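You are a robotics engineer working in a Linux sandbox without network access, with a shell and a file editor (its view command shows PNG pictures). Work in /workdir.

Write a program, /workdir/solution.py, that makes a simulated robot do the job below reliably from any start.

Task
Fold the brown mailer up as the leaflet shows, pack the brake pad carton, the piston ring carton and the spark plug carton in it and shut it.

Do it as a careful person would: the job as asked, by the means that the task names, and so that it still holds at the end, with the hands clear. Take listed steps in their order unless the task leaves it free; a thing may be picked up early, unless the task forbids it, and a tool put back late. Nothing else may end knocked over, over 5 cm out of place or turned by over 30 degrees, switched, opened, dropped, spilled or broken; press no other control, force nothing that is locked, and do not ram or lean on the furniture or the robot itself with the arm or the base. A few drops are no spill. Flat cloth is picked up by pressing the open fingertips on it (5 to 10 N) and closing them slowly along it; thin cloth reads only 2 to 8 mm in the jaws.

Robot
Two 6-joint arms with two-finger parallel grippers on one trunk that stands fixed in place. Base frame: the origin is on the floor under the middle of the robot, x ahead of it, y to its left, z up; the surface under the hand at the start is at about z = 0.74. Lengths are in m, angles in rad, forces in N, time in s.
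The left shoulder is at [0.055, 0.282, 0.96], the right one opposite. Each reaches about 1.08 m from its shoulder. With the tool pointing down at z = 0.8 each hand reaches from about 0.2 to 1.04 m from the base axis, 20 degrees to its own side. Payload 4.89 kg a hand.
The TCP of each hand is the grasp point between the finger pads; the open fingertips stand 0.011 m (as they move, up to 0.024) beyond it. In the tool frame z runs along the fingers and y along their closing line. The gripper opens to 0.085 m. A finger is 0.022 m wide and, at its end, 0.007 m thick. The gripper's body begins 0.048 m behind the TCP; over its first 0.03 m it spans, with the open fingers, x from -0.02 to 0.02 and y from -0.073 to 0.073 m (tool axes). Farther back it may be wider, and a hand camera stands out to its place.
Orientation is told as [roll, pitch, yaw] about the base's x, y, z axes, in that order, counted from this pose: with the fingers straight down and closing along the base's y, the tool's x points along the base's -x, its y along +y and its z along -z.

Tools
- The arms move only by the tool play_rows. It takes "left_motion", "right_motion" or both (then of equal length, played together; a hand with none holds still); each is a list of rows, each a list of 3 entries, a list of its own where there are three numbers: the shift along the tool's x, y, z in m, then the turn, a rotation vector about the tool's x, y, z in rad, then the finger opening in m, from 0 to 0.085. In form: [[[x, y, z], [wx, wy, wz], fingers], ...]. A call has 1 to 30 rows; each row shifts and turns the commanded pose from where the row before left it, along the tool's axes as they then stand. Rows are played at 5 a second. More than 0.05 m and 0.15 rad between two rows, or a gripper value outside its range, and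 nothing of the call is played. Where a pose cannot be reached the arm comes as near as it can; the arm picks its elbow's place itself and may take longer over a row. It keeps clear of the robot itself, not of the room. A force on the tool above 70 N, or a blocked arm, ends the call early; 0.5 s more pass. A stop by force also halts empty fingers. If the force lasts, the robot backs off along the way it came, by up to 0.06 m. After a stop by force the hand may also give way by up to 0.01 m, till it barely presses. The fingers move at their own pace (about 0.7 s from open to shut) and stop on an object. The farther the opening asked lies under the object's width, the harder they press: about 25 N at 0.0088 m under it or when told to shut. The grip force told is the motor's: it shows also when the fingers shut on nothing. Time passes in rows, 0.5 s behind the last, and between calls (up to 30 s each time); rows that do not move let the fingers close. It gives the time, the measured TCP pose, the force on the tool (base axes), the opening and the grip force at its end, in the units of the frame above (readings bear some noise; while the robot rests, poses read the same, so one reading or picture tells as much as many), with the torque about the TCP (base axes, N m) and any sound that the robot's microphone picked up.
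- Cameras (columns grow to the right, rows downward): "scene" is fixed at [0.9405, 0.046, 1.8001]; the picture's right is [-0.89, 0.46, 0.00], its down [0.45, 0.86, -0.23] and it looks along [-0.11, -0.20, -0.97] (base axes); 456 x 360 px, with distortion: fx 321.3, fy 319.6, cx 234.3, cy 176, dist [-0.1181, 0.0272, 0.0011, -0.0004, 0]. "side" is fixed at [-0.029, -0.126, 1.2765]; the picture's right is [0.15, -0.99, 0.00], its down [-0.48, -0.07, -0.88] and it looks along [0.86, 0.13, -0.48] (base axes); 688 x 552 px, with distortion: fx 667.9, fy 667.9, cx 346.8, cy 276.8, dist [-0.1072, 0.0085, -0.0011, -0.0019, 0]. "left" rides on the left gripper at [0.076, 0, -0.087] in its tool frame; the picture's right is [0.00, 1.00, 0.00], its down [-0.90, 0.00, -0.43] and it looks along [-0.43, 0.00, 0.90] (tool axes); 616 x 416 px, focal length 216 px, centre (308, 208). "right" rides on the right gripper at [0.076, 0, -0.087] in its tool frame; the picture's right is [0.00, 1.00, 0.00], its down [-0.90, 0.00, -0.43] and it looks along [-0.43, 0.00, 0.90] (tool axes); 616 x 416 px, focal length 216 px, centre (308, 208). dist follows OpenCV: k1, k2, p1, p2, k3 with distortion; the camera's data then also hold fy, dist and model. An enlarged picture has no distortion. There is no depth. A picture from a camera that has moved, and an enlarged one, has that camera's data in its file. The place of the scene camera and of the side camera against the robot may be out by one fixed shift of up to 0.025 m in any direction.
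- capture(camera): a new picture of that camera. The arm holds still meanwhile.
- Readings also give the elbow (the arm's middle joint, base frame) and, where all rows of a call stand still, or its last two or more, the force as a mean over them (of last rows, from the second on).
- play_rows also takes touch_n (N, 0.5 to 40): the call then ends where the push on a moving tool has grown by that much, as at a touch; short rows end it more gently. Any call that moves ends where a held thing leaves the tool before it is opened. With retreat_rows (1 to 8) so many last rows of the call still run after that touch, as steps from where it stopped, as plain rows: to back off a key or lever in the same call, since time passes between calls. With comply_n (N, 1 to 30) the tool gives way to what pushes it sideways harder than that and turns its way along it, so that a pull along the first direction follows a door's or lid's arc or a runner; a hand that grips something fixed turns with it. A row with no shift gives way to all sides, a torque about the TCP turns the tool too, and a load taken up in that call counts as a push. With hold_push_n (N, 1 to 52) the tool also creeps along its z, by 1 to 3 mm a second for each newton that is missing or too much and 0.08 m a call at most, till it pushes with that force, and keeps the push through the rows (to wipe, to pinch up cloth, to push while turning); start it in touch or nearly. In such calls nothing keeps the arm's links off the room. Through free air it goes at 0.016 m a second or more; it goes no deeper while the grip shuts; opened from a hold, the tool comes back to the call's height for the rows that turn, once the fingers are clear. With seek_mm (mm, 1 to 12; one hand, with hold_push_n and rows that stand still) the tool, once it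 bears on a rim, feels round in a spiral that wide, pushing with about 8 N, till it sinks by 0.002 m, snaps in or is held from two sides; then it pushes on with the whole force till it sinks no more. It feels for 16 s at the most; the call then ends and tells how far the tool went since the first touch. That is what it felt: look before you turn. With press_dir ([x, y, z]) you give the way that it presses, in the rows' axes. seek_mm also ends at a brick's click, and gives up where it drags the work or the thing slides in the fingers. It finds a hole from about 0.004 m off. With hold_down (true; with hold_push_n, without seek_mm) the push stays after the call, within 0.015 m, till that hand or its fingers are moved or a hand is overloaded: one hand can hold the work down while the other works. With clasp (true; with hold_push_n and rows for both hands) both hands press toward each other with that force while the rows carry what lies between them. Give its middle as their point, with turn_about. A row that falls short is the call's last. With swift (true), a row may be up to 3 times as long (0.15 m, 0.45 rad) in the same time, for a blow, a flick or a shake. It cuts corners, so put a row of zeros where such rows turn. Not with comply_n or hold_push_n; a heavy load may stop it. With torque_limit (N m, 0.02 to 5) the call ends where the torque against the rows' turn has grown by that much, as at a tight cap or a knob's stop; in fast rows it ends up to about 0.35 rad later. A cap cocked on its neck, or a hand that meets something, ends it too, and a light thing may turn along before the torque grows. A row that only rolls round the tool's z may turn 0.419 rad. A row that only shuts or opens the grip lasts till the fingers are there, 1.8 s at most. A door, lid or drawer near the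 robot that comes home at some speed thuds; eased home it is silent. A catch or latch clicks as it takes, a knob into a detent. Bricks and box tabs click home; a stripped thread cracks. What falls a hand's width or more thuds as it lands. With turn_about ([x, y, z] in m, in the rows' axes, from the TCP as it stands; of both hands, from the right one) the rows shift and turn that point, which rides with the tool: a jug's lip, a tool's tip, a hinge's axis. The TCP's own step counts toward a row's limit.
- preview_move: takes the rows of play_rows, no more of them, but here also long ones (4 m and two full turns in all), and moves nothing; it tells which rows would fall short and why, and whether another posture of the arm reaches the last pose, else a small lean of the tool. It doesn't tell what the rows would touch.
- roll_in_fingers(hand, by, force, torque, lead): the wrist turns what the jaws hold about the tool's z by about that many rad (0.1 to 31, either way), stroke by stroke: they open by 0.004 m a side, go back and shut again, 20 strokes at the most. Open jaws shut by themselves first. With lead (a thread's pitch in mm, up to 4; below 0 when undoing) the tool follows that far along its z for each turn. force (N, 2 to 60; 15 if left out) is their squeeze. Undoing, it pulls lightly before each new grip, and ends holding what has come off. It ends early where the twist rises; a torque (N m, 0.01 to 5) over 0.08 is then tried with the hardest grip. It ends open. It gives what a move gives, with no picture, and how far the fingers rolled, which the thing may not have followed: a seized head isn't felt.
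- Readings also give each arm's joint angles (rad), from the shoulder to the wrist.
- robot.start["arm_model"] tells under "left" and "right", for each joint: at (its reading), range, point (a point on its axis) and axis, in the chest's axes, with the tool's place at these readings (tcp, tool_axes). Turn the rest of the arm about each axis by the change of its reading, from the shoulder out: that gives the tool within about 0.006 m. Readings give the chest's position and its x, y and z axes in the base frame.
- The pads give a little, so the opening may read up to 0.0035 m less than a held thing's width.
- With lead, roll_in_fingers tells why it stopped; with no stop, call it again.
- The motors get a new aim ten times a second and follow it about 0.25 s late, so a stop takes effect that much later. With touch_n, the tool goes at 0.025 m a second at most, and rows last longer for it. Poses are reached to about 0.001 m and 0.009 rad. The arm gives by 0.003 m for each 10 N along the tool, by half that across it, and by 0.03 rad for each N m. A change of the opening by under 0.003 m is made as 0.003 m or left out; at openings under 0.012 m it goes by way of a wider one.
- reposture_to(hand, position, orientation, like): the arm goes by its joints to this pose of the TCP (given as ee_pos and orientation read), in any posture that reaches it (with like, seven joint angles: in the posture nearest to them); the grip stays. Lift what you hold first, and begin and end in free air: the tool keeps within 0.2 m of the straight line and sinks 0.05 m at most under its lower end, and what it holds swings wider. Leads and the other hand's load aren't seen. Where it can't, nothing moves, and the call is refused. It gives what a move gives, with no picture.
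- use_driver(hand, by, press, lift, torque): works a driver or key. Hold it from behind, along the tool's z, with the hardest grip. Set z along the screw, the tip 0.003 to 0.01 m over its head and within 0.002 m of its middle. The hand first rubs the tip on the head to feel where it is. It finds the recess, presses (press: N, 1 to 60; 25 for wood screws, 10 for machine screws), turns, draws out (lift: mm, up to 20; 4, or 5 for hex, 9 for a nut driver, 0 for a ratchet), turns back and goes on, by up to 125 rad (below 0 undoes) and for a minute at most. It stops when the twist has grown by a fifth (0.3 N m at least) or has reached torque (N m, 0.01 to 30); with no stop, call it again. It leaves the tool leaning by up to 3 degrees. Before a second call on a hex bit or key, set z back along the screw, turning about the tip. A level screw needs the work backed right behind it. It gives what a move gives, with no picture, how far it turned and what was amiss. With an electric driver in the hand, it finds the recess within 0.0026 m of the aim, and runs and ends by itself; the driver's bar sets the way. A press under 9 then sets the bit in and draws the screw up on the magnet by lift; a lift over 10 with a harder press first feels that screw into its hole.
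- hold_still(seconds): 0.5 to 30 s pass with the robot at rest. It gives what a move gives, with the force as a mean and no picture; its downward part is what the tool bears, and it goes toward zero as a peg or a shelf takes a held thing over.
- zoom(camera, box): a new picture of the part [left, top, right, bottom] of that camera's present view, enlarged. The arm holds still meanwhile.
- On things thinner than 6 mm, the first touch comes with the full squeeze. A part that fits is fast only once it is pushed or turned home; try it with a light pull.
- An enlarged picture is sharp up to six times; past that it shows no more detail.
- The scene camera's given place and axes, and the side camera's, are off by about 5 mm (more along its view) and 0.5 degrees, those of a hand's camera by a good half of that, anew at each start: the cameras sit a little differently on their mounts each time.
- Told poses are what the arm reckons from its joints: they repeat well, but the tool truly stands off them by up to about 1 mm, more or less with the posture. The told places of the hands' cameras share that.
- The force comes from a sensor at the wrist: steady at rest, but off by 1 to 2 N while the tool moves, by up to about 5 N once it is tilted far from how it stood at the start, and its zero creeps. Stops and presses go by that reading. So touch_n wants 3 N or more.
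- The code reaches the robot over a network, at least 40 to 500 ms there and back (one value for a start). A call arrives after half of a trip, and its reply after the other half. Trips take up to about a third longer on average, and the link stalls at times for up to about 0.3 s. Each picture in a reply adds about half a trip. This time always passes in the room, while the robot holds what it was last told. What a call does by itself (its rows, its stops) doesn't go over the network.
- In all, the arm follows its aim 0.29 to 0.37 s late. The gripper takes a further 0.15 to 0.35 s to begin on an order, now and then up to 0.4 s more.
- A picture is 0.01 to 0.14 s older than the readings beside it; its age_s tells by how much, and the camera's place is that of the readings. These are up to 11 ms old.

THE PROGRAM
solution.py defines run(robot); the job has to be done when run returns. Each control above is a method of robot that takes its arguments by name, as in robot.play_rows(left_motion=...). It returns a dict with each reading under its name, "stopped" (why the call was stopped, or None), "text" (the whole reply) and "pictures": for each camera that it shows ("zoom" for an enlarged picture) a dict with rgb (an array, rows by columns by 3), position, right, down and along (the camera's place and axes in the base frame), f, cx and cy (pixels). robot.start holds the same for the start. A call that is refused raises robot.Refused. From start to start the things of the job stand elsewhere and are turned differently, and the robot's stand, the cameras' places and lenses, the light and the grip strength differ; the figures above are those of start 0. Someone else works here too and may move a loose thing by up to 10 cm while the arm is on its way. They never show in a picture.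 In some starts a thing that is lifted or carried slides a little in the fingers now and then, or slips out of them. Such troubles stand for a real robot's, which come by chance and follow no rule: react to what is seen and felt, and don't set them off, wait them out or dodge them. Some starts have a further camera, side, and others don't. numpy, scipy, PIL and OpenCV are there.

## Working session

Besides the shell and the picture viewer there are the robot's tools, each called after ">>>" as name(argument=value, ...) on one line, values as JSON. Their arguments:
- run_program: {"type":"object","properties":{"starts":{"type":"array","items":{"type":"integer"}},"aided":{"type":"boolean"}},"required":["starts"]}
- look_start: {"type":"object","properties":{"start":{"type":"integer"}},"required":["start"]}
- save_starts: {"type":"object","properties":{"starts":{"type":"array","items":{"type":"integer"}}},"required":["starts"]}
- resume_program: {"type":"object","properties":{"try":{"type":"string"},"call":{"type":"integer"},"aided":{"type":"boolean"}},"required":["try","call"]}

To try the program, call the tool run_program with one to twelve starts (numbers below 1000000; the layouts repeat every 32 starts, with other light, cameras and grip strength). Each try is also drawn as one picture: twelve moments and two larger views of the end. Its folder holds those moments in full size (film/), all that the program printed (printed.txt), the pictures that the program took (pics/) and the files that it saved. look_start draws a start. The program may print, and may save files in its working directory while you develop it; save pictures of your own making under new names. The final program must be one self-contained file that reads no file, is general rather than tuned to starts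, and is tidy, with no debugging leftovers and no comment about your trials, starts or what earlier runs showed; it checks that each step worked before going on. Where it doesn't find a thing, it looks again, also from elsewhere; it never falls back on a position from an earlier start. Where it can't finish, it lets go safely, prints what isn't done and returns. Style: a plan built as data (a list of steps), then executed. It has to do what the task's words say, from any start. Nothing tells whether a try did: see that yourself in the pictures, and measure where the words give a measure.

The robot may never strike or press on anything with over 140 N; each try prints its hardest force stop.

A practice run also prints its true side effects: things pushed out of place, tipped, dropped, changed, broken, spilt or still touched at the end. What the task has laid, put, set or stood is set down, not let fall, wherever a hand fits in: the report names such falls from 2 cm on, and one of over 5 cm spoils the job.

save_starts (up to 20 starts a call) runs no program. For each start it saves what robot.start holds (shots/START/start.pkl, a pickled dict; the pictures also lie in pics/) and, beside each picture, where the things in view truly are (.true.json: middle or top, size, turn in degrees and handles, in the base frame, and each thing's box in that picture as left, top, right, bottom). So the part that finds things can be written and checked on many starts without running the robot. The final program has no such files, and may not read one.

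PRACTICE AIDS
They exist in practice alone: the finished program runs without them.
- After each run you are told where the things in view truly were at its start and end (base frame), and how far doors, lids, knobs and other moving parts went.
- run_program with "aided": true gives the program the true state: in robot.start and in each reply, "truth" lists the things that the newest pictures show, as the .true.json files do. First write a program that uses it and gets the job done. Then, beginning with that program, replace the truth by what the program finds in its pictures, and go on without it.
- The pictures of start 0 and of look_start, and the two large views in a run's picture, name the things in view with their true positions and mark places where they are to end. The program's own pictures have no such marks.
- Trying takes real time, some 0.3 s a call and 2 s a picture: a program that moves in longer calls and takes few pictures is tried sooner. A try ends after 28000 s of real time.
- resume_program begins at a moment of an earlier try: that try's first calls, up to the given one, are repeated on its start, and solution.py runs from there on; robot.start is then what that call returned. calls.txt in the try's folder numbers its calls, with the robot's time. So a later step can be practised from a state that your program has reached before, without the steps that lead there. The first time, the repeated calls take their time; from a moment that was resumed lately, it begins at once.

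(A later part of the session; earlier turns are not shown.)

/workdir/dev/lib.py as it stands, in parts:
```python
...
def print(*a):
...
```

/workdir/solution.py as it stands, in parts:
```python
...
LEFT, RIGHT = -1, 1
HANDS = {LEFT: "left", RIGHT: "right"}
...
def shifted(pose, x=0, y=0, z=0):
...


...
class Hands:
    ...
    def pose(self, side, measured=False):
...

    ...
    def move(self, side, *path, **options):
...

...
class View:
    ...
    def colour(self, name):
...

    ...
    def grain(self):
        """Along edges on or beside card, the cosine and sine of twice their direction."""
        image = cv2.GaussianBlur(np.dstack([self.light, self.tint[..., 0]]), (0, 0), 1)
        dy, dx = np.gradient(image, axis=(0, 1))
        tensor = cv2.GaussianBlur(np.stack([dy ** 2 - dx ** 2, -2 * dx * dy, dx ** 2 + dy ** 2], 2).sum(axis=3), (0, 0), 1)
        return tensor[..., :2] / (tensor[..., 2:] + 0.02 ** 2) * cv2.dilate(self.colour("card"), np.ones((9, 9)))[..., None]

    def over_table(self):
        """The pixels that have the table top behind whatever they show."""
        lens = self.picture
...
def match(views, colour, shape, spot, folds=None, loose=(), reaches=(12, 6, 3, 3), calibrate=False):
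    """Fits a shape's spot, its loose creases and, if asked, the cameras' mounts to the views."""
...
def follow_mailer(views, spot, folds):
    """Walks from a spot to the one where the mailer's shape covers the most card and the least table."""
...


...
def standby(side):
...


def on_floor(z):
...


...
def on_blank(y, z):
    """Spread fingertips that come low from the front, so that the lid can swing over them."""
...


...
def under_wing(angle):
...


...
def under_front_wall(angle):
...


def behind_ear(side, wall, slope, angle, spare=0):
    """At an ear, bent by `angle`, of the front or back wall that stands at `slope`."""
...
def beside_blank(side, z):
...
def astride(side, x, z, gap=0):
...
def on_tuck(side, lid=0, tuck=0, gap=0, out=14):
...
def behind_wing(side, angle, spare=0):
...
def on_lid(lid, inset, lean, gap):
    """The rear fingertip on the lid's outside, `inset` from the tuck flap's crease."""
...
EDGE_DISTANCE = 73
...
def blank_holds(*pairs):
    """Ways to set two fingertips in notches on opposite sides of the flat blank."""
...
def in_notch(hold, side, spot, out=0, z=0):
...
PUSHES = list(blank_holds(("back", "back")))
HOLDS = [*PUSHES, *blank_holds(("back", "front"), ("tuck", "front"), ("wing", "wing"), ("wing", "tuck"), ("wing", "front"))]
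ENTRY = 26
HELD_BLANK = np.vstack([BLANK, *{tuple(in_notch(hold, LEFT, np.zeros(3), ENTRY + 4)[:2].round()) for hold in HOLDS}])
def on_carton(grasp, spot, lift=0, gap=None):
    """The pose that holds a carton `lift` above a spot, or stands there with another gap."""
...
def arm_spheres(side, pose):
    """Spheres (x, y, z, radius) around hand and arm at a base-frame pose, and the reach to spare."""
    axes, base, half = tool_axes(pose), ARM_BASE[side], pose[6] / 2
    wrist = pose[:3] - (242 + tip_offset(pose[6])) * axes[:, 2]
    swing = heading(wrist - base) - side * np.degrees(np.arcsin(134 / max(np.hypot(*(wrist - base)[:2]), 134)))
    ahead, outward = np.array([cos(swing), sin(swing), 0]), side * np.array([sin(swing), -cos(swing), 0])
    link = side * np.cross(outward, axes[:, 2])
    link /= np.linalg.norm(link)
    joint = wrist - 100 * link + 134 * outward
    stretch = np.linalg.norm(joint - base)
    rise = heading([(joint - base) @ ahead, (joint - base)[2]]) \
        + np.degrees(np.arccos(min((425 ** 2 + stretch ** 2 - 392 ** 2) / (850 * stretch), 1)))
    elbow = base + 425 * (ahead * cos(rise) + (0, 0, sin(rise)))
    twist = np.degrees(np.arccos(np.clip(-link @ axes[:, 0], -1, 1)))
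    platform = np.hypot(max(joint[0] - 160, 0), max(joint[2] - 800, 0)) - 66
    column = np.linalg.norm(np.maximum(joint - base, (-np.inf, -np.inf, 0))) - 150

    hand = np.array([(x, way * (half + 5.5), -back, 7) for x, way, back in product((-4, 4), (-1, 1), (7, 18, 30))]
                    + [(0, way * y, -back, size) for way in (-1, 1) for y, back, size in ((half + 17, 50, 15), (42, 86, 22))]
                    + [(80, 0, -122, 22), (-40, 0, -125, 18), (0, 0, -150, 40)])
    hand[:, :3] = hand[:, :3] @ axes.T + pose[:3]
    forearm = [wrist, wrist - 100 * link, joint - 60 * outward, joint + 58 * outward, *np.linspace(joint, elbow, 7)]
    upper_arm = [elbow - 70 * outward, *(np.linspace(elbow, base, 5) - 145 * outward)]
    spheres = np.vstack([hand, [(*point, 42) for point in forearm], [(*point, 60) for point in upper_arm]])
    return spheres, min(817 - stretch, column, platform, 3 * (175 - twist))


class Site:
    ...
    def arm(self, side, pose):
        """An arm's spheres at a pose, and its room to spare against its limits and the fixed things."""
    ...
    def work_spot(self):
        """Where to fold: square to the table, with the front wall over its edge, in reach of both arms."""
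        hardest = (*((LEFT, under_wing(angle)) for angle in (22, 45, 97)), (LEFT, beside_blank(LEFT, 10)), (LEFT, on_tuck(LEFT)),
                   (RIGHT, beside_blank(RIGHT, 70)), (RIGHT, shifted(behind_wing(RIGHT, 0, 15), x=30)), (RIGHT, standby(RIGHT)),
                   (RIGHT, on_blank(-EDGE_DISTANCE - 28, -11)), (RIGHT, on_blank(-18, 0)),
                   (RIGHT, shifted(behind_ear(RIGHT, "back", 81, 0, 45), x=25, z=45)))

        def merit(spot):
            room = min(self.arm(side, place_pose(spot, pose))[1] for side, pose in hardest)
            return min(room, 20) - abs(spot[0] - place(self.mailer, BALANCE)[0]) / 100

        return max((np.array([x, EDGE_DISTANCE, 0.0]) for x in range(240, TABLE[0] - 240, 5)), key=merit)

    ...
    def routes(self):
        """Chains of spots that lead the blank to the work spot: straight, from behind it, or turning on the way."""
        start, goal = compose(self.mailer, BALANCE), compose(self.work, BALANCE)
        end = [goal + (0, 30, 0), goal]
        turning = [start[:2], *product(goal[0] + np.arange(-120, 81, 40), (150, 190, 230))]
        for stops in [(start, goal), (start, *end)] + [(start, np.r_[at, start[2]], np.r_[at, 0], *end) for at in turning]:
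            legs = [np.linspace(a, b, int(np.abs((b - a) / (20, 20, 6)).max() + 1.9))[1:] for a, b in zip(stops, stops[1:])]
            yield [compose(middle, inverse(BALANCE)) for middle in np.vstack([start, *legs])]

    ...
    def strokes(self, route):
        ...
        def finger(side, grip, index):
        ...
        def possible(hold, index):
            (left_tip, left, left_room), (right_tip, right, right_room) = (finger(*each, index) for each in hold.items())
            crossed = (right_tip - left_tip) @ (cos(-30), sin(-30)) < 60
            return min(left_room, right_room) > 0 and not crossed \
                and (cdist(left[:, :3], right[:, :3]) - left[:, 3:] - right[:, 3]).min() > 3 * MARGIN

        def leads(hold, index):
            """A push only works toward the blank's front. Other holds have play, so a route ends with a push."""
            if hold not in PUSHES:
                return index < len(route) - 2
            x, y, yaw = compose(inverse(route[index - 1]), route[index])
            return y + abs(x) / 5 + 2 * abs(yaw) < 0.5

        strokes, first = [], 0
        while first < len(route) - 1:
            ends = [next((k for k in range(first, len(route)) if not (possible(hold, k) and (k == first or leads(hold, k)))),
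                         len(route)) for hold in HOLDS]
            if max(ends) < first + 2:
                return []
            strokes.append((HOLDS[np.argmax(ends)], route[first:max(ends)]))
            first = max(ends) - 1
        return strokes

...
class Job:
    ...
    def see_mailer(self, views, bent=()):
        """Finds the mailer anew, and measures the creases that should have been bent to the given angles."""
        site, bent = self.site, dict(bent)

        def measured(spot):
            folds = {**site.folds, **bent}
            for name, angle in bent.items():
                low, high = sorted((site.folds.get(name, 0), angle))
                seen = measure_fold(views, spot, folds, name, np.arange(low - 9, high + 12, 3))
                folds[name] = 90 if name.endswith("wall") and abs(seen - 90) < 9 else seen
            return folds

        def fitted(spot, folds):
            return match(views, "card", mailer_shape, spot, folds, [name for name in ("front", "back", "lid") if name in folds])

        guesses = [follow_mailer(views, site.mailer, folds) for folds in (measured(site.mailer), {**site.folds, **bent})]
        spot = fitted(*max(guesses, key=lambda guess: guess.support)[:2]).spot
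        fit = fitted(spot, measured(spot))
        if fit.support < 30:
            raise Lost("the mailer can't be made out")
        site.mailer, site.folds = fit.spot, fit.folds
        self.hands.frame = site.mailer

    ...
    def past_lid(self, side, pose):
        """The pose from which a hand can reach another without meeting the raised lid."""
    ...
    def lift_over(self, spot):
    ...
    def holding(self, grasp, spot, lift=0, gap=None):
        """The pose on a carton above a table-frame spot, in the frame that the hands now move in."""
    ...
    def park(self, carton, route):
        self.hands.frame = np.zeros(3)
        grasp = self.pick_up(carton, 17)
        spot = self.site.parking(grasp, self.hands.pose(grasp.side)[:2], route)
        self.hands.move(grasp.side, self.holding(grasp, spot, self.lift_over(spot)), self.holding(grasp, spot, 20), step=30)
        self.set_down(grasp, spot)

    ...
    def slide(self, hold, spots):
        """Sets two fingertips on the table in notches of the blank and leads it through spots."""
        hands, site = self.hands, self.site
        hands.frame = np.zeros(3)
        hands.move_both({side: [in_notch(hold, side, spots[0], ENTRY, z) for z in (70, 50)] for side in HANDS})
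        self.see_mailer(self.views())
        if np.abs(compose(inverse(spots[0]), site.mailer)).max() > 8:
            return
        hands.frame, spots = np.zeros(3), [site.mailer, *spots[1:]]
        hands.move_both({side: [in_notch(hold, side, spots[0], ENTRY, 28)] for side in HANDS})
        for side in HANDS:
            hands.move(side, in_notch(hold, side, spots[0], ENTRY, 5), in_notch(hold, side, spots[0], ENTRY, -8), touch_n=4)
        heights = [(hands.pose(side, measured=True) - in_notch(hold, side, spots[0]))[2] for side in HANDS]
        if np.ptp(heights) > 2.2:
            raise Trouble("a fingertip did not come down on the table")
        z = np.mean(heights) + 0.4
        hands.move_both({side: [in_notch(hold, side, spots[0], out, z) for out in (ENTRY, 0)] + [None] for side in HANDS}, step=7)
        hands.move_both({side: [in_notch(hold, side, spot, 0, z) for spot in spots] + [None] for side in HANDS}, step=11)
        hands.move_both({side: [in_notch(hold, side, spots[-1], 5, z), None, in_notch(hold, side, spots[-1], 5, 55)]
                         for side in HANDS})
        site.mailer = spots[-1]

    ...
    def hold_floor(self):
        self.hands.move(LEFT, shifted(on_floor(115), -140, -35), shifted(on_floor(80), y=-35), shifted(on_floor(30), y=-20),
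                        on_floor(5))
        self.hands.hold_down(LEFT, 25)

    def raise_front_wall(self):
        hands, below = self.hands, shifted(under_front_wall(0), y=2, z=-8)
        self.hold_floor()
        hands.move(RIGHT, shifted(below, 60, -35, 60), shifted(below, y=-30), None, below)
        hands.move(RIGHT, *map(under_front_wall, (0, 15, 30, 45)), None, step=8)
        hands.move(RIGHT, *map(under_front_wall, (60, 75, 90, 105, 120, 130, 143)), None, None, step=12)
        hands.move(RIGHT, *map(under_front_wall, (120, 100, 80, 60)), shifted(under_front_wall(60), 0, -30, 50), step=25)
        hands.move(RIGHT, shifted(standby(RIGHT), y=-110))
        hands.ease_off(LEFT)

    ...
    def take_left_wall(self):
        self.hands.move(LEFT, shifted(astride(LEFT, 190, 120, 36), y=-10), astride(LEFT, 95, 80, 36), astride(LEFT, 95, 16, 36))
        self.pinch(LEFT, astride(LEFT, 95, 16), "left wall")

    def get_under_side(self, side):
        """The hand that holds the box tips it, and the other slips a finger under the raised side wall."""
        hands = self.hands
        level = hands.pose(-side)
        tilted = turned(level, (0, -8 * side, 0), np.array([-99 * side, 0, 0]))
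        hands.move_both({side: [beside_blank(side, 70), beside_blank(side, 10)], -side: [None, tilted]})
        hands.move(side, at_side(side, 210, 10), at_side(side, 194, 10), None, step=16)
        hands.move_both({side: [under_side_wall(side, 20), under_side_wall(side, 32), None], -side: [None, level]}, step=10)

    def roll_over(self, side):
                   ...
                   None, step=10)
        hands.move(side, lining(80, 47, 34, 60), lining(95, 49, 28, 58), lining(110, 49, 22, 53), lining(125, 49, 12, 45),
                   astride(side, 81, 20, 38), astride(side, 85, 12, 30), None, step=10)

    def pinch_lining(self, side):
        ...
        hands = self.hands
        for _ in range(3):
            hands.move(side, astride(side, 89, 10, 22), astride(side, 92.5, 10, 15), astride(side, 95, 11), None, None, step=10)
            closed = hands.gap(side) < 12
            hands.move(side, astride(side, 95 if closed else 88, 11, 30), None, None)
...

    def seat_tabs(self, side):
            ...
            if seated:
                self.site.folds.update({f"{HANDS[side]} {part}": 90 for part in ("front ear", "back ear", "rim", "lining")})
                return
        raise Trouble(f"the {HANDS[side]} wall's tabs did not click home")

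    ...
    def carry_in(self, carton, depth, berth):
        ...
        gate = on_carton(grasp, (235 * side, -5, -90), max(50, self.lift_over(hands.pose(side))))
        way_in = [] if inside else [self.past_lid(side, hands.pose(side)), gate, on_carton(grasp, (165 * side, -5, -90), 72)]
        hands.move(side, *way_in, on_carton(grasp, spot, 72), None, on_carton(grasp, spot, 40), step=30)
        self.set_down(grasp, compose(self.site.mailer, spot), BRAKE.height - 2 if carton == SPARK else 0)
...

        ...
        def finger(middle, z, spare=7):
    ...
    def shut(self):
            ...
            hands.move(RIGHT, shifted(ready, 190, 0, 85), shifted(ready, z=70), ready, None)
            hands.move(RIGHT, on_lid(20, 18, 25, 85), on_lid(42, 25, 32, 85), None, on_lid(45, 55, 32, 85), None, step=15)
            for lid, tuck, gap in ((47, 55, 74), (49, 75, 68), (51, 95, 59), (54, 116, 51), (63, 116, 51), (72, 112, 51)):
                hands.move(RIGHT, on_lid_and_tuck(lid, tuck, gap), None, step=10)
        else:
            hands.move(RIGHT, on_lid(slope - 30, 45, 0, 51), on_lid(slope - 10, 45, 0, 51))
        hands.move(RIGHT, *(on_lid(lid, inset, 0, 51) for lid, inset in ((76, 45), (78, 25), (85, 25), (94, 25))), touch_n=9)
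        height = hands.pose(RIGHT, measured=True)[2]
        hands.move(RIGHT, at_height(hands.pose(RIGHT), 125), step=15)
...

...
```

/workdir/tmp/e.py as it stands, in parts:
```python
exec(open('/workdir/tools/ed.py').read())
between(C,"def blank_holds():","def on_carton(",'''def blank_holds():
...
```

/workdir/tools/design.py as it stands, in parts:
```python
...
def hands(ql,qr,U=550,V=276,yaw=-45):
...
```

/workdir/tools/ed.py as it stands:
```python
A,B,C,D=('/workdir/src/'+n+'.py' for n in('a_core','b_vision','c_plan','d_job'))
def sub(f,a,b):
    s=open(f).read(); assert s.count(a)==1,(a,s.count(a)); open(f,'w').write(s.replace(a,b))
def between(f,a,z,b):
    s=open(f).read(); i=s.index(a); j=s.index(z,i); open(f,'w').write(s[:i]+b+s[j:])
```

```bash
cd /workdir && cp solution.py tmp/before_wrap.py && cat > tmp/wrap_lines.py <<'EOF'
exec(open('/workdir/tools/ed.py').read())
sub(B,'''        tensor = cv2.GaussianBlur(np.stack([dy ** 2 - dx ** 2, -2 * dx * dy, dx ** 2 + dy ** 2], 2).sum(axis=3), (0, 0), 1)
        return tensor[..., :2] / (tensor[..., 2:] + 0.02 ** 2) * cv2.dilate(self.colour("card"), np.ones((9, 9)))[..., None]
''','''        tensor = cv2.GaussianBlur(np.stack([dy ** 2 - dx ** 2, -2 * dx * dy, dx ** 2 + dy ** 2], 2).sum(axis=3),
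                                  (0, 0), 1)
        return tensor[..., :2] / (tensor[..., 2:] + 0.02 ** 2) \\
            * cv2.dilate(self.colour("card"), np.ones((9, 9)))[..., None]
''')
sub(C,'''HOLDS = [*PUSHES, *blank_holds(("back", "front"), ("tuck", "front"), ("wing", "wing"), ("wing", "tuck"), ("wing", "front"))]''',
'''HOLDS = [*PUSHES, *blank_holds(("back", "front"), ("tuck", "front"),
                               ("wing", "wing"), ("wing", "tuck"), ("wing", "front"))]''')
sub(C,'''                    + [(0, way * y, -back, size) for way in (-1, 1) for y, back, size in ((half + 17, 50, 15), (42, 86, 22))]''',
'''                    + [(0, way * y, -back, size)
                       for way in (-1, 1) for y, back, size in ((half + 17, 50, 15), (42, 86, 22))]''')
between(C,'''        hardest = (*((LEFT''','''
        def merit(spot):
            room = min(self.arm(side, place_pose''','''        hardest = (*((LEFT, under_wing(angle)) for angle in (22, 45, 97)),
                   (LEFT, beside_blank(LEFT, 10)), (LEFT, on_tuck(LEFT)),
                   (RIGHT, beside_blank(RIGHT, 70)), (RIGHT, shifted(behind_wing(RIGHT, 0, 15), x=30)),
                   (RIGHT, standby(RIGHT)), (RIGHT, on_blank(-EDGE_DISTANCE - 28, -11)), (RIGHT, on_blank(-18, 0)),
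                   (RIGHT, shifted(behind_ear(RIGHT, "back", 81, 0, 45), x=25, z=45)))
''')
sub(C,'''        for stops in [(start, goal), (start, *end)] + [(start, np.r_[at, start[2]], np.r_[at, 0], *end) for at in turning]:
            legs = [np.linspace(a, b, int(np.abs((b - a) / (20, 20, 6)).max() + 1.9))[1:] for a, b in zip(stops, stops[1:])]
''','''        for stops in [(start, goal), (start, *end)] \\
                + [(start, np.r_[at, start[2]], np.r_[at, 0], *end) for at in turning]:
            legs = [np.linspace(a, b, int(np.abs((b - a) / (20, 20, 6)).max() + 1.9))[1:]
                    for a, b in zip(stops, stops[1:])]
''')
sub(C,'''            (left_tip, left, left_room), (right_tip, right, right_room) = (finger(*each, index) for each in hold.items())''',
'''            (left_tip, left, left_room), (right_tip, right, right_room) = (finger(*each, index)
                                                                           for each in hold.items())''')
sub(C,'''            ends = [next((k for k in range(first, len(route)) if not (possible(hold, k) and (k == first or leads(hold, k)))),
                         len(route)) for hold in HOLDS]''','''            ends = [next((k for k in range(first, len(route))
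                          if not (possible(hold, k) and (k == first or leads(hold, k)))), len(route))
                    for hold in HOLDS]''')
sub(D,'''            return match(views, "card", mailer_shape, spot, folds, [name for name in ("front", "back", "lid") if name in folds])''',
'''            return match(views, "card", mailer_shape, spot, folds,
                         [name for name in ("front", "back", "lid") if name in folds])''')
sub(D,'''        guesses = [follow_mailer(views, site.mailer, folds) for folds in (measured(site.mailer), {**site.folds, **bent})]''',
'''        guesses = [follow_mailer(views, site.mailer, folds)
                   for folds in (measured(site.mailer), {**site.folds, **bent})]''')
sub(D,'''self.holding(grasp, spot, self.lift_over(spot)), self.holding(grasp, spot, 20), step=30)''','''self.holding(grasp, spot, self.lift_over(spot)), self.holding(grasp, spot, 20),
                        step=30)''')
sub(D,'''in_notch(hold, side, spots[0], ENTRY, -8), touch_n=4)''','''in_notch(hold, side, spots[0], ENTRY, -8),
                       touch_n=4)''')
sub(D,'''for out in (ENTRY, 0)] + [None] for side in HANDS}, step=7)''','''for out in (ENTRY, 0)] + [None]
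                         for side in HANDS}, step=7)''')
sub(D,'''for spot in spots] + [None] for side in HANDS}, step=11)''','''for spot in spots] + [None]
                         for side in HANDS}, step=11)''')
sub(D,'''        self.hands.move(LEFT, shifted(on_floor(115), -140, -35), shifted(on_floor(80), y=-35), shifted(on_floor(30), y=-20),
                        on_floor(5))''','''        self.hands.move(LEFT, shifted(on_floor(115), -140, -35), shifted(on_floor(80), y=-35),
                        shifted(on_floor(30), y=-20), on_floor(5))''')
sub(D,'''shifted(under_front_wall(60), 0, -30, 50), step=25)''','''shifted(under_front_wall(60), 0, -30, 50),
                   step=25)''')
sub(D,'''        self.hands.move(LEFT, shifted(astride(LEFT, 190, 120, 36), y=-10), astride(LEFT, 95, 80, 36), astride(LEFT, 95, 16, 36))''',
'''        self.hands.move(LEFT, shifted(astride(LEFT, 190, 120, 36), y=-10),
                        astride(LEFT, 95, 80, 36), astride(LEFT, 95, 16, 36))''')
sub(D,'''None], -side: [None, level]}, step=10)''','''None], -side: [None, level]},
                        step=10)''')
sub(D,'''        hands.move(side, lining(80, 47, 34, 60), lining(95, 49, 28, 58), lining(110, 49, 22, 53), lining(125, 49, 12, 45),
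                   astride(side, 81, 20, 38)''','''        hands.move(side, lining(80, 47, 34, 60), lining(95, 49, 28, 58), lining(110, 49, 22, 53),
                   lining(125, 49, 12, 45), astride(side, 81, 20, 38)''')
sub(D,'''astride(side, 95, 11), None, None, step=10)''','''astride(side, 95, 11),
                       None, None, step=10)''')
sub(D,'''                self.site.folds.update({f"{HANDS[side]} {part}": 90 for part in ("front ear", "back ear", "rim", "lining")})''',
'''                self.site.folds.update({f"{HANDS[side]} {part}": 90
                                        for part in ("front ear", "back ear", "rim", "lining")})''')
sub(D,'''        way_in = [] if inside else [self.past_lid(side, hands.pose(side)), gate, on_carton(grasp, (165 * side, -5, -90), 72)]''',
'''        way_in = [] if inside else [self.past_lid(side, hands.pose(side)), gate,
                                    on_carton(grasp, (165 * side, -5, -90), 72)]''')
sub(D,'''on_lid(45, 55, 32, 85), None, step=15)''','''on_lid(45, 55, 32, 85), None,
                       step=15)''')
sub(D,'''            for lid, tuck, gap in ((47, 55, 74), (49, 75, 68), (51, 95, 59), (54, 116, 51), (63, 116, 51), (72, 112, 51)):''',
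'''            for lid, tuck, gap in ((47, 55, 74), (49, 75, 68), (51, 95, 59),
                                   (54, 116, 51), (63, 116, 51), (72, 112, 51)):''')
sub(D,'''(85, 25), (94, 25))), touch_n=9)''','''(85, 25), (94, 25))),
                   touch_n=9)''')
EOF
python3 tmp/wrap_lines.py && python3 tools/build.py final && awk 'length>120 {print FILENAME":"FNR": "length}' solution.py; python3 - <<'EOF'
import ast
a=ast.dump(ast.parse(open('/workdir/tmp/before_wrap.py').read())); b=ast.dump(ast.parse(open('/workdir/solution.py').read())); print('same AST',a==b)
EOF
grep -n "def pinch(" -B3 solution.py; (time STEPS=4 python3 tools/dry.py 0) 2>&1 | tail -15; python3 tools/build.py final; grep -n -i "truth\|open(" solution.py
```

```text
1618 lines
same AST True
1310-        self.sweep_ears(LEFT, 72)
1311-        self.leave_front_wall()
1312-
1313:    def pinch(self, side, pose, what):
0 [150. 300.] [360. 109. -19.] work 325.0
    Pr Pb S:fb[325. 103.   0.] S:bb[325.  73.   0.] | calls 58 time 140 cpu 4

real	0m5.724s
user	0m5.565s
sys	0m0.164s
1618 lines
```

>>> run_program(starts=[1026,1030,1045,1048,1051,1052,1054,1044,1024,1028,1029,1037], aided=false)

```text
start 1026: the program ran to its end; ended at 598 s after 286 calls; force stops 0; side effects: none; picture: runs/069_start1026/film.png
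truly, at the start (base frame, m): brown mailer middle [0.774, -0.047, 0.741], turned 58.0 degrees; brake pad carton middle [0.746, 0.231, 0.751], turned -40.0 degrees; brown mailer inside top [0.771, -0.045, 0.743], turned 58.0 degrees; piston ring carton middle [0.534, 0.241, 0.749], turned 158.0 degrees; spark plug carton middle [0.956, -0.286, 0.752], turned 110.0 degrees; brown mailer tuck flap middle [0.563, 0.087, 0.741], turned to -0.0 degrees (shut 90.0, open 0.0); brown mailer left inner wall middle [0.675, -0.203, 0.741], turned to 0.0 degrees (shut 90.0, open 0.0); brown mailer right lid wing middle [0.686, 0.134, 0.741], turned to 0.0 degrees (shut 90.0, open 0.0); brown mailer left wall top middle [0.691, -0.178, 0.741], turned to 0.0 degrees (shut 90.0, open 0.0); brown mailer left back ear middle [0.638, -0.104, 0.741], turned to 0.0 degrees (shut 90.0, open 0.0); brown mailer lid middle [0.631, 0.044, 0.741], turned to -0.0 degrees (shut 90.0, open 0.0); brown mailer left outer wall middle [0.707, -0.153, 0.741], turned to -0.0 degrees (shut 90.0, open 0.0); brown mailer left lid wing middle [0.572, -0.045, 0.741], turned to 0.0 degrees (shut 90.0, open 0.0); brown mailer left front ear middle [0.78, -0.194, 0.741], turned to -0.0 degrees (shut 90.0, open 0.0); brown mailer right back ear middle [0.768, 0.1, 0.741], turned to 0.0 degrees (shut 90.0, open 0.0); brown mailer back wall middle [0.702, -0.001, 0.741], turned to -0.0 degrees (shut 90.0, open 0.0)
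truly, at the end (base frame, m): brown mailer middle [0.604, -0.079, 0.741], turned -44.0 degrees; brake pad carton middle [0.569, -0.041, 0.754], turned 46.0 degrees; brown mailer inside top [0.607, -0.076, 0.743], turned -44.0 degrees; piston ring carton middle [0.644, -0.112, 0.752], turned 136.0 degrees; spark plug carton middle [0.605, -0.078, 0.755], turned -133.0 degrees; brown mailer left wall top middle [0.535, -0.013, 0.794], turned to 91.0 degrees (shut 90.0, open 0.0); brown mailer right wall top middle [0.673, -0.145, 0.795], turned to 87.9 degrees (shut 90.0, open 0.0); brown mailer left back ear middle [0.558, 0.01, 0.766], turned to 89.5 degrees (shut 90.0, open 0.0); brown mailer right back ear middle [0.695, -0.121, 0.766], turned to 89.5 degrees (shut 90.0, open 0.0); brown mailer left outer wall middle [0.533, -0.011, 0.768], turned to 89.5 degrees (shut 90.0, open 0.0); brown mailer right outer wall middle [0.676, -0.147, 0.768], turned to 89.5 degrees (shut 90.0, open 0.0); brown mailer left inner wall middle [0.538, -0.016, 0.768], turned to 88.2 degrees (shut 90.0, open 0.0); brown mailer left lid wing middle [0.541, -0.019, 0.773], turned to 89.9 degrees (shut 90.0, open 0.0); brown mailer right inner wall middle [0.67, -0.142, 0.769], turned to 91.3 degrees (shut 90.0, open 0.0); brown mailer right lid wing middle [0.666, -0.138, 0.773], turned to 93.8 degrees (shut 90.0, open 0.0); brown mailer left front ear middle [0.512, -0.038, 0.767], turned to 89.5 degrees (shut 90.0, open 0.0)
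truly, parts that move: brown mailer tuck flap turns from 90 (shut) to 0 (open) degrees: -0 at the start, -0.4 to 110.5 on the way, 88.5 at the end; brown mailer left inner wall turns from 90 (shut) to 0 (open) degrees: 0 at the start, 0 to 108.7 on the way, 88.2 at the end; brown mailer right lid wing turns from 90 (shut) to 0 (open) degrees: 0 at the start, 0 to 172 on the way, 93.8 at the end; brown mailer left wall top turns from 90 (shut) to 0 (open) degrees: 0 at the start, 0 to 98.5 on the way, 91 at the end; brown mailer left back ear turns from 90 (shut) to 0 (open) degrees: 0 at the start, -64.7 to 163.5 on the way, 89.5 at the end; brown mailer lid turns from 90 (shut) to 0 (open) degrees: -0 at the start, -6.6 to 91 on the way, 91 at the end; brown mailer left outer wall turns from 90 (shut) to 0 (open) degrees: -0 at the start, -0.1 to 90.5 on the way, 89.5 at the end; brown mailer left lid wing turns from 90 (shut) to 0 (open) degrees: 0 at the start, -0.1 to 171.8 on the way, 89.9 at the end
The mailer is folded, packed and shut.

start 1030: the program ran to its end; ended at 580 s after 285 calls; force stops 0; side effects: none; picture: runs/069_start1030/film.png
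truly, at the start (base frame, m): brown mailer middle [0.726, -0.133, 0.741], turned 170.0 degrees; brake pad carton middle [0.756, 0.178, 0.751], turned 97.0 degrees; brown mailer inside top [0.725, -0.137, 0.743], turned 170.0 degrees; piston ring carton middle [0.557, 0.032, 0.749], turned 37.0 degrees; spark plug carton middle [0.936, -0.385, 0.752], turned -56.0 degrees; brown mailer right lid wing middle [0.592, -0.284, 0.741], turned to 0.0 degrees (shut 90.0, open 0.0); brown mailer lid middle [0.697, -0.3, 0.741], turned to -0.0 degrees (shut 90.0, open 0.0); brown mailer tuck flap middle [0.684, -0.379, 0.741], turned to -0.0 degrees (shut 90.0, open 0.0); brown mailer right back ear middle [0.592, -0.196, 0.741], turned to 0.0 degrees (shut 90.0, open 0.0); brown mailer back wall middle [0.711, -0.217, 0.741], turned to -0.0 degrees (shut 90.0, open 0.0); brown mailer right front ear middle [0.621, -0.03, 0.741], turned to -0.0 degrees (shut 90.0, open 0.0); brown mailer right outer wall middle [0.602, -0.112, 0.741], turned to -0.0 degrees (shut 90.0, open 0.0); brown mailer right wall top middle [0.573, -0.107, 0.741], turned to 0.0 degrees (shut 90.0, open 0.0); brown mailer right inner wall middle [0.544, -0.102, 0.741], turned to 0.0 degrees (shut 90.0, open 0.0); brown mailer left lid wing middle [0.802, -0.319, 0.741], turned to 0.0 degrees (shut 90.0, open 0.0); brown mailer front wall middle [0.74, -0.049, 0.741], turned to 0.0 degrees (shut 90.0, open 0.0)
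truly, at the end (base frame, m): brown mailer middle [0.621, -0.164, 0.741], turned -49.0 degrees; brake pad carton middle [0.589, -0.123, 0.754], turned 41.0 degrees; brown mailer inside top [0.624, -0.162, 0.743], turned -49.0 degrees; piston ring carton middle [0.656, -0.199, 0.752], turned 131.0 degrees; spark plug carton middle [0.62, -0.161, 0.755], turned -139.0 degrees; brown mailer right wall top middle [0.684, -0.236, 0.794], turned to 92.3 degrees (shut 90.0, open 0.0); brown mailer left wall top middle [0.559, -0.093, 0.795], turned to 86.1 degrees (shut 90.0, open 0.0); brown mailer right back ear middle [0.709, -0.214, 0.766], turned to 89.5 degrees (shut 90.0, open 0.0); brown mailer left back ear middle [0.583, -0.071, 0.766], turned to 89.5 degrees (shut 90.0, open 0.0); brown mailer right outer wall middle [0.686, -0.238, 0.768], turned to 89.5 degrees (shut 90.0, open 0.0); brown mailer left outer wall middle [0.557, -0.09, 0.768], turned to 89.5 degrees (shut 90.0, open 0.0); brown mailer right inner wall middle [0.682, -0.233, 0.768], turned to 86.9 degrees (shut 90.0, open 0.0); brown mailer right lid wing middle [0.678, -0.23, 0.773], turned to 89.8 degrees (shut 90.0, open 0.0); brown mailer left inner wall middle [0.561, -0.095, 0.769], turned to 93.1 degrees (shut 90.0, open 0.0); brown mailer left lid wing middle [0.564, -0.099, 0.773], turned to 90.0 degrees (shut 90.0, open 0.0); brown mailer right front ear middle [0.659, -0.258, 0.767], turned to 89.5 degrees (shut 90.0, open 0.0)
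truly, parts that move: brown mailer right lid wing turns from 90 (shut) to 0 (open) degrees: 0 at the start, 0 to 172 on the way, 89.8 at the end; brown mailer lid turns from 90 (shut) to 0 (open) degrees: -0 at the start, -6.6 to 91 on the way, 91 at the end; brown mailer tuck flap turns from 90 (shut) to 0 (open) degrees: -0 at the start, -0 to 115.6 on the way, 88.5 at the end; brown mailer right back ear turns from 90 (shut) to 0 (open) degrees: 0 at the start, -57.4 to 162.4 on the way, 89.5 at the end; brown mailer back wall turns from 90 (shut) to 0 (open) degrees: -0 at the start, -0.2 to 157.2 on the way, 91.3 at the end; brown mailer right front ear turns from 90 (shut) to 0 (open) degrees: -0 at the start, -1.1 to 163.1 on the way, 89.5 at the end; brown mailer right outer wall turns from 90 (shut) to 0 (open) degrees: -0 at the start, -0 to 90.5 on the way, 89.5 at the end; brown mailer right wall top turns from 90 (shut) to 0 (open) degrees: 0 at the start, -0.7 to 99 on the way, 92.3 at the end
The mailer is folded, packed and shut.

start 1045: the program ran to its end; ended at 654 s after 285 calls; force stops 0; side effects: none; picture: runs/069_start1045/film.png
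truly, at the start (base frame, m): brown mailer middle [0.704, -0.081, 0.741], turned -171.0 degrees; brake pad carton middle [0.618, 0.107, 0.751], turned -77.0 degrees; brown mailer inside top [0.705, -0.084, 0.743], turned -171.0 degrees; piston ring carton middle [0.783, 0.128, 0.749], turned 159.0 degrees; spark plug carton middle [0.963, -0.275, 0.752], turned -162.0 degrees; brown mailer tuck flap middle [0.745, -0.327, 0.741], turned to -0.0 degrees (shut 90.0, open 0.0); brown mailer right lid wing middle [0.628, -0.267, 0.741], turned to 0.0 degrees (shut 90.0, open 0.0); brown mailer lid middle [0.732, -0.248, 0.741], turned to -0.0 degrees (shut 90.0, open 0.0); brown mailer right back ear middle [0.599, -0.183, 0.741], turned to 0.0 degrees (shut 90.0, open 0.0); brown mailer back wall middle [0.718, -0.165, 0.741], turned to -0.0 degrees (shut 90.0, open 0.0); brown mailer left lid wing middle [0.837, -0.232, 0.741], turned to 0.0 degrees (shut 90.0, open 0.0); brown mailer right outer wall middle [0.581, -0.101, 0.741], turned to -0.0 degrees (shut 90.0, open 0.0); brown mailer right wall top middle [0.552, -0.106, 0.741], turned to 0.0 degrees (shut 90.0, open 0.0); brown mailer left back ear middle [0.837, -0.144, 0.741], turned to 0.0 degrees (shut 90.0, open 0.0); brown mailer right inner wall middle [0.523, -0.111, 0.741], turned to 0.0 degrees (shut 90.0, open 0.0); brown mailer right front ear middle [0.571, -0.017, 0.741], turned to -0.0 degrees (shut 90.0, open 0.0)
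truly, at the end (base frame, m): brown mailer middle [0.621, -0.163, 0.741], turned -48.0 degrees; brake pad carton middle [0.59, -0.123, 0.754], turned 42.0 degrees; brown mailer inside top [0.624, -0.161, 0.743], turned -48.0 degrees; piston ring carton middle [0.657, -0.197, 0.752], turned -138.0 degrees; spark plug carton middle [0.622, -0.158, 0.755], turned -138.0 degrees; brown mailer right wall top middle [0.685, -0.234, 0.794], turned to 93.5 degrees (shut 90.0, open 0.0); brown mailer left wall top middle [0.558, -0.093, 0.794], turned to 91.3 degrees (shut 90.0, open 0.0); brown mailer right back ear middle [0.709, -0.212, 0.766], turned to 89.5 degrees (shut 90.0, open 0.0); brown mailer left back ear middle [0.582, -0.071, 0.766], turned to 89.5 degrees (shut 90.0, open 0.0); brown mailer right outer wall middle [0.687, -0.237, 0.768], turned to 89.5 degrees (shut 90.0, open 0.0); brown mailer left outer wall middle [0.556, -0.09, 0.768], turned to 89.5 degrees (shut 90.0, open 0.0); brown mailer right inner wall middle [0.683, -0.231, 0.768], turned to 85.8 degrees (shut 90.0, open 0.0); brown mailer right lid wing middle [0.679, -0.228, 0.773], turned to 91.0 degrees (shut 90.0, open 0.0); brown mailer left inner wall middle [0.56, -0.096, 0.768], turned to 88.0 degrees (shut 90.0, open 0.0); brown mailer left lid wing middle [0.563, -0.099, 0.773], turned to 90.6 degrees (shut 90.0, open 0.0); brown mailer right front ear middle [0.66, -0.257, 0.767], turned to 89.5 degrees (shut 90.0, open 0.0)
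truly, parts that move: brown mailer tuck flap turns from 90 (shut) to 0 (open) degrees: -0 at the start, -0 to 117.2 on the way, 88.6 at the end; brown mailer right lid wing turns from 90 (shut) to 0 (open) degrees: 0 at the start, 0 to 171.8 on the way, 91 at the end; brown mailer lid turns from 90 (shut) to 0 (open) degrees: -0 at the start, -6.6 to 91 on the way, 90.9 at the end; brown mailer right back ear turns from 90 (shut) to 0 (open) degrees: 0 at the start, -59.7 to 163.8 on the way, 89.5 at the end; brown mailer back wall turns from 90 (shut) to 0 (open) degrees: -0 at the start, -0.2 to 157.9 on the way, 91.3 at the end; brown mailer left lid wing turns from 90 (shut) to 0 (open) degrees: 0 at the start, 0 to 171.7 on the way, 90.6 at the end; brown mailer right outer wall turns from 90 (shut) to 0 (open) degrees: -0 at the start, -0 to 90.5 on the way, 89.5 at the end; brown mailer right wall top turns from 90 (shut) to 0 (open) degrees: 0 at the start, -0.7 to 99.1 on the way, 93.5 at the end
The mailer is folded, packed and shut.

start 1048: the program ran to its end; ended at 589 s after 276 calls; force stops 0; side effects: none; picture: runs/069_start1048/film.png
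truly, at the start (base frame, m): brown mailer middle [0.814, -0.081, 0.741], turned 83.0 degrees; brake pad carton middle [0.495, 0.121, 0.751], turned 143.0 degrees; brown mailer inside top [0.81, -0.081, 0.743], turned 83.0 degrees; piston ring carton middle [0.684, 0.25, 0.749], turned -18.0 degrees; spark plug carton middle [0.928, -0.304, 0.752], turned -104.0 degrees; brown mailer left lid wing middle [0.631, -0.167, 0.741], turned to 0.0 degrees (shut 90.0, open 0.0); brown mailer left back ear middle [0.716, -0.192, 0.741], turned to 0.0 degrees (shut 90.0, open 0.0); brown mailer left inner wall middle [0.792, -0.264, 0.741], turned to 0.0 degrees (shut 90.0, open 0.0); brown mailer left wall top middle [0.795, -0.235, 0.741], turned to 0.0 degrees (shut 90.0, open 0.0); brown mailer left outer wall middle [0.799, -0.206, 0.741], turned to -0.0 degrees (shut 90.0, open 0.0); brown mailer lid middle [0.645, -0.061, 0.741], turned to -0.0 degrees (shut 90.0, open 0.0); brown mailer back wall middle [0.729, -0.071, 0.741], turned to -0.0 degrees (shut 90.0, open 0.0); brown mailer tuck flap middle [0.566, -0.052, 0.741], turned to -0.0 degrees (shut 90.0, open 0.0); brown mailer right lid wing middle [0.656, 0.044, 0.741], turned to 0.0 degrees (shut 90.0, open 0.0); brown mailer right back ear middle [0.744, 0.049, 0.741], turned to 0.0 degrees (shut 90.0, open 0.0); brown mailer right inner wall middle [0.835, 0.101, 0.741], turned to 0.0 degrees (shut 90.0, open 0.0)
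truly, at the end (base frame, m): brown mailer middle [0.624, -0.166, 0.741], turned -47.0 degrees; brake pad carton middle [0.59, -0.132, 0.754], turned -135.0 degrees; brown mailer inside top [0.626, -0.163, 0.743], turned -47.0 degrees; piston ring carton middle [0.659, -0.205, 0.752], turned -47.0 degrees; spark plug carton middle [0.617, -0.161, 0.755], turned -137.0 degrees; brown mailer left wall top middle [0.559, -0.096, 0.794], turned to 90.6 degrees (shut 90.0, open 0.0); brown mailer right wall top middle [0.688, -0.236, 0.795], turned to 90.4 degrees (shut 90.0, open 0.0); brown mailer left back ear middle [0.583, -0.074, 0.766], turned to 89.5 degrees (shut 90.0, open 0.0); brown mailer right back ear middle [0.712, -0.214, 0.766], turned to 89.5 degrees (shut 90.0, open 0.0); brown mailer left outer wall middle [0.557, -0.094, 0.768], turned to 89.5 degrees (shut 90.0, open 0.0); brown mailer right outer wall middle [0.69, -0.239, 0.768], turned to 89.5 degrees (shut 90.0, open 0.0); brown mailer left inner wall middle [0.562, -0.099, 0.768], turned to 88.6 degrees (shut 90.0, open 0.0); brown mailer left lid wing middle [0.564, -0.103, 0.773], turned to 90.6 degrees (shut 90.0, open 0.0); brown mailer right inner wall middle [0.685, -0.234, 0.768], turned to 88.8 degrees (shut 90.0, open 0.0); brown mailer right lid wing middle [0.682, -0.231, 0.773], turned to 89.7 degrees (shut 90.0, open 0.0); brown mailer left front ear middle [0.535, -0.119, 0.767], turned to 89.5 degrees (shut 90.0, open 0.0)
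truly, parts that move: brown mailer left lid wing turns from 90 (shut) to 0 (open) degrees: 0 at the start, 0 to 172 on the way, 90.6 at the end; brown mailer left back ear turns from 90 (shut) to 0 (open) degrees: 0 at the start, -62.5 to 162.6 on the way, 89.5 at the end; brown mailer left inner wall turns from 90 (shut) to 0 (open) degrees: 0 at the start, 0 to 108.3 on the way, 88.6 at the end; brown mailer left wall top turns from 90 (shut) to 0 (open) degrees: 0 at the start, 0 to 98 on the way, 90.6 at the end; brown mailer left outer wall turns from 90 (shut) to 0 (open) degrees: -0 at the start, -0.1 to 90.5 on the way, 89.5 at the end; brown mailer lid turns from 90 (shut) to 0 (open) degrees: -0 at the start, -7 to 91 on the way, 91 at the end; brown mailer back wall turns from 90 (shut) to 0 (open) degrees: -0 at the start, -0.3 to 158.8 on the way, 91.3 at the end; brown mailer tuck flap turns from 90 (shut) to 0 (open) degrees: -0 at the start, -0.1 to 115 on the way, 88.5 at the end
The mailer is folded, packed and shut.

start 1051: the program ran to its end; ended at 612 s after 289 calls; force stops 0; side effects: none; picture: runs/069_start1051/film.png
truly, at the start (base frame, m): brown mailer middle [0.742, 0.002, 0.741], turned -161.0 degrees; brake pad carton middle [0.548, 0.081, 0.751], turned 53.0 degrees; brown mailer inside top [0.744, -0.002, 0.743], turned -161.0 degrees; piston ring carton middle [0.777, 0.227, 0.749], turned 101.0 degrees; spark plug carton middle [1.021, -0.423, 0.752], turned 81.0 degrees; brown mailer front wall middle [0.715, 0.083, 0.741], turned to 0.0 degrees (shut 90.0, open 0.0); brown mailer right front ear middle [0.601, 0.043, 0.741], turned to -0.0 degrees (shut 90.0, open 0.0); brown mailer left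 front ear middle [0.829, 0.121, 0.741], turned to -0.0 degrees (shut 90.0, open 0.0); brown mailer right back ear middle [0.655, -0.117, 0.741], turned to 0.0 degrees (shut 90.0, open 0.0); brown mailer right lid wing middle [0.697, -0.194, 0.741], turned to 0.0 degrees (shut 90.0, open 0.0); brown mailer right inner wall middle [0.568, -0.058, 0.741], turned to 0.0 degrees (shut 90.0, open 0.0); brown mailer right outer wall middle [0.624, -0.038, 0.741], turned to -0.0 degrees (shut 90.0, open 0.0); brown mailer right wall top middle [0.596, -0.048, 0.741], turned to 0.0 degrees (shut 90.0, open 0.0); brown mailer left outer wall middle [0.861, 0.043, 0.741], turned to -0.0 degrees (shut 90.0, open 0.0); brown mailer left wall top middle [0.889, 0.052, 0.741], turned to 0.0 degrees (shut 90.0, open 0.0); brown mailer left inner wall middle [0.917, 0.062, 0.741], turned to 0.0 degrees (shut 90.0, open 0.0)
truly, at the end (base frame, m): brown mailer middle [0.622, -0.171, 0.741], turned -48.0 degrees; brake pad carton middle [0.589, -0.128, 0.754], turned -138.0 degrees; brown mailer inside top [0.625, -0.168, 0.743], turned -48.0 degrees; spark plug carton middle [0.62, -0.166, 0.755], turned 43.0 degrees; brown mailer right wall top middle [0.686, -0.241, 0.794], turned to 93.7 degrees (shut 90.0, open 0.0); brown mailer left wall top middle [0.558, -0.1, 0.794], turned to 90.8 degrees (shut 90.0, open 0.0); brown mailer right back ear middle [0.71, -0.22, 0.766], turned to 89.5 degrees (shut 90.0, open 0.0); brown mailer left back ear middle [0.582, -0.079, 0.766], turned to 89.5 degrees (shut 90.0, open 0.0); brown mailer right outer wall middle [0.688, -0.244, 0.768], turned to 89.5 degrees (shut 90.0, open 0.0); brown mailer left outer wall middle [0.556, -0.098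, 0.768], turned to 89.5 degrees (shut 90.0, open 0.0); brown mailer right lid wing middle [0.68, -0.236, 0.773], turned to 89.8 degrees (shut 90.0, open 0.0); brown mailer right inner wall middle [0.683, -0.239, 0.768], turned to 85.5 degrees (shut 90.0, open 0.0); brown mailer left inner wall middle [0.561, -0.103, 0.768], turned to 88.5 degrees (shut 90.0, open 0.0); brown mailer left lid wing middle [0.563, -0.107, 0.773], turned to 89.3 degrees (shut 90.0, open 0.0); brown mailer right front ear middle [0.661, -0.264, 0.767], turned to 89.5 degrees (shut 90.0, open 0.0); brown mailer left front ear middle [0.533, -0.123, 0.767], turned to 89.5 degrees (shut 90.0, open 0.0)
truly, parts that move: brown mailer front wall turns from 90 (shut) to 0 (open) degrees: 0 at the start, -3.2 to 134.8 on the way, 89.1 at the end; brown mailer right front ear turns from 90 (shut) to 0 (open) degrees: -0 at the start, -1.2 to 165.6 on the way, 89.5 at the end; brown mailer left front ear turns from 90 (shut) to 0 (open) degrees: -0 at the start, -1.2 to 172 on the way, 89.5 at the end; brown mailer right back ear turns from 90 (shut) to 0 (open) degrees: 0 at the start, -62.9 to 162.2 on the way, 89.5 at the end; brown mailer right lid wing turns from 90 (shut) to 0 (open) degrees: 0 at the start, 0 to 172 on the way, 89.8 at the end; brown mailer right inner wall turns from 90 (shut) to 0 (open) degrees: 0 at the start, 0 to 109.1 on the way, 85.5 at the end; brown mailer right outer wall turns from 90 (shut) to 0 (open) degrees: -0 at the start, -0.1 to 90.5 on the way, 89.5 at the end; brown mailer right wall top turns from 90 (shut) to 0 (open) degrees: 0 at the start, -0.7 to 99.1 on the way, 93.7 at the end
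The mailer is folded, packed and shut.

start 1052: the program ran to its end; ended at 652 s after 335 calls; force stops 0; side effects: none; picture: runs/069_start1052/film.png
truly, at the start (base frame, m): brown mailer middle [0.785, -0.027, 0.741], turned 84.0 degrees; brake pad carton middle [0.528, 0.146, 0.751], turned 93.0 degrees; brown mailer inside top [0.781, -0.027, 0.743], turned 84.0 degrees; piston ring carton middle [0.589, 0.236, 0.749], turned -115.0 degrees; spark plug carton middle [0.941, -0.191, 0.752], turned 22.0 degrees; brown mailer right lid wing middle [0.627, 0.098, 0.741], turned to 0.0 degrees (shut 90.0, open 0.0); brown mailer left lid wing middle [0.603, -0.113, 0.741], turned to 0.0 degrees (shut 90.0, open 0.0); brown mailer tuck flap middle [0.537, 0.001, 0.741], turned to -0.0 degrees (shut 90.0, open 0.0); brown mailer left back ear middle [0.688, -0.138, 0.741], turned to 0.0 degrees (shut 90.0, open 0.0); brown mailer right back ear middle [0.715, 0.103, 0.741], turned to 0.0 degrees (shut 90.0, open 0.0); brown mailer lid middle [0.617, -0.008, 0.741], turned to -0.0 degrees (shut 90.0, open 0.0); brown mailer left inner wall middle [0.765, -0.21, 0.741], turned to 0.0 degrees (shut 90.0, open 0.0); brown mailer left wall top middle [0.768, -0.181, 0.741], turned to 0.0 degrees (shut 90.0, open 0.0); brown mailer left outer wall middle [0.771, -0.151, 0.741], turned to -0.0 degrees (shut 90.0, open 0.0); brown mailer back wall middle [0.7, -0.017, 0.741], turned to -0.0 degrees (shut 90.0, open 0.0); brown mailer right inner wall middle [0.806, 0.156, 0.741], turned to 0.0 degrees (shut 90.0, open 0.0)
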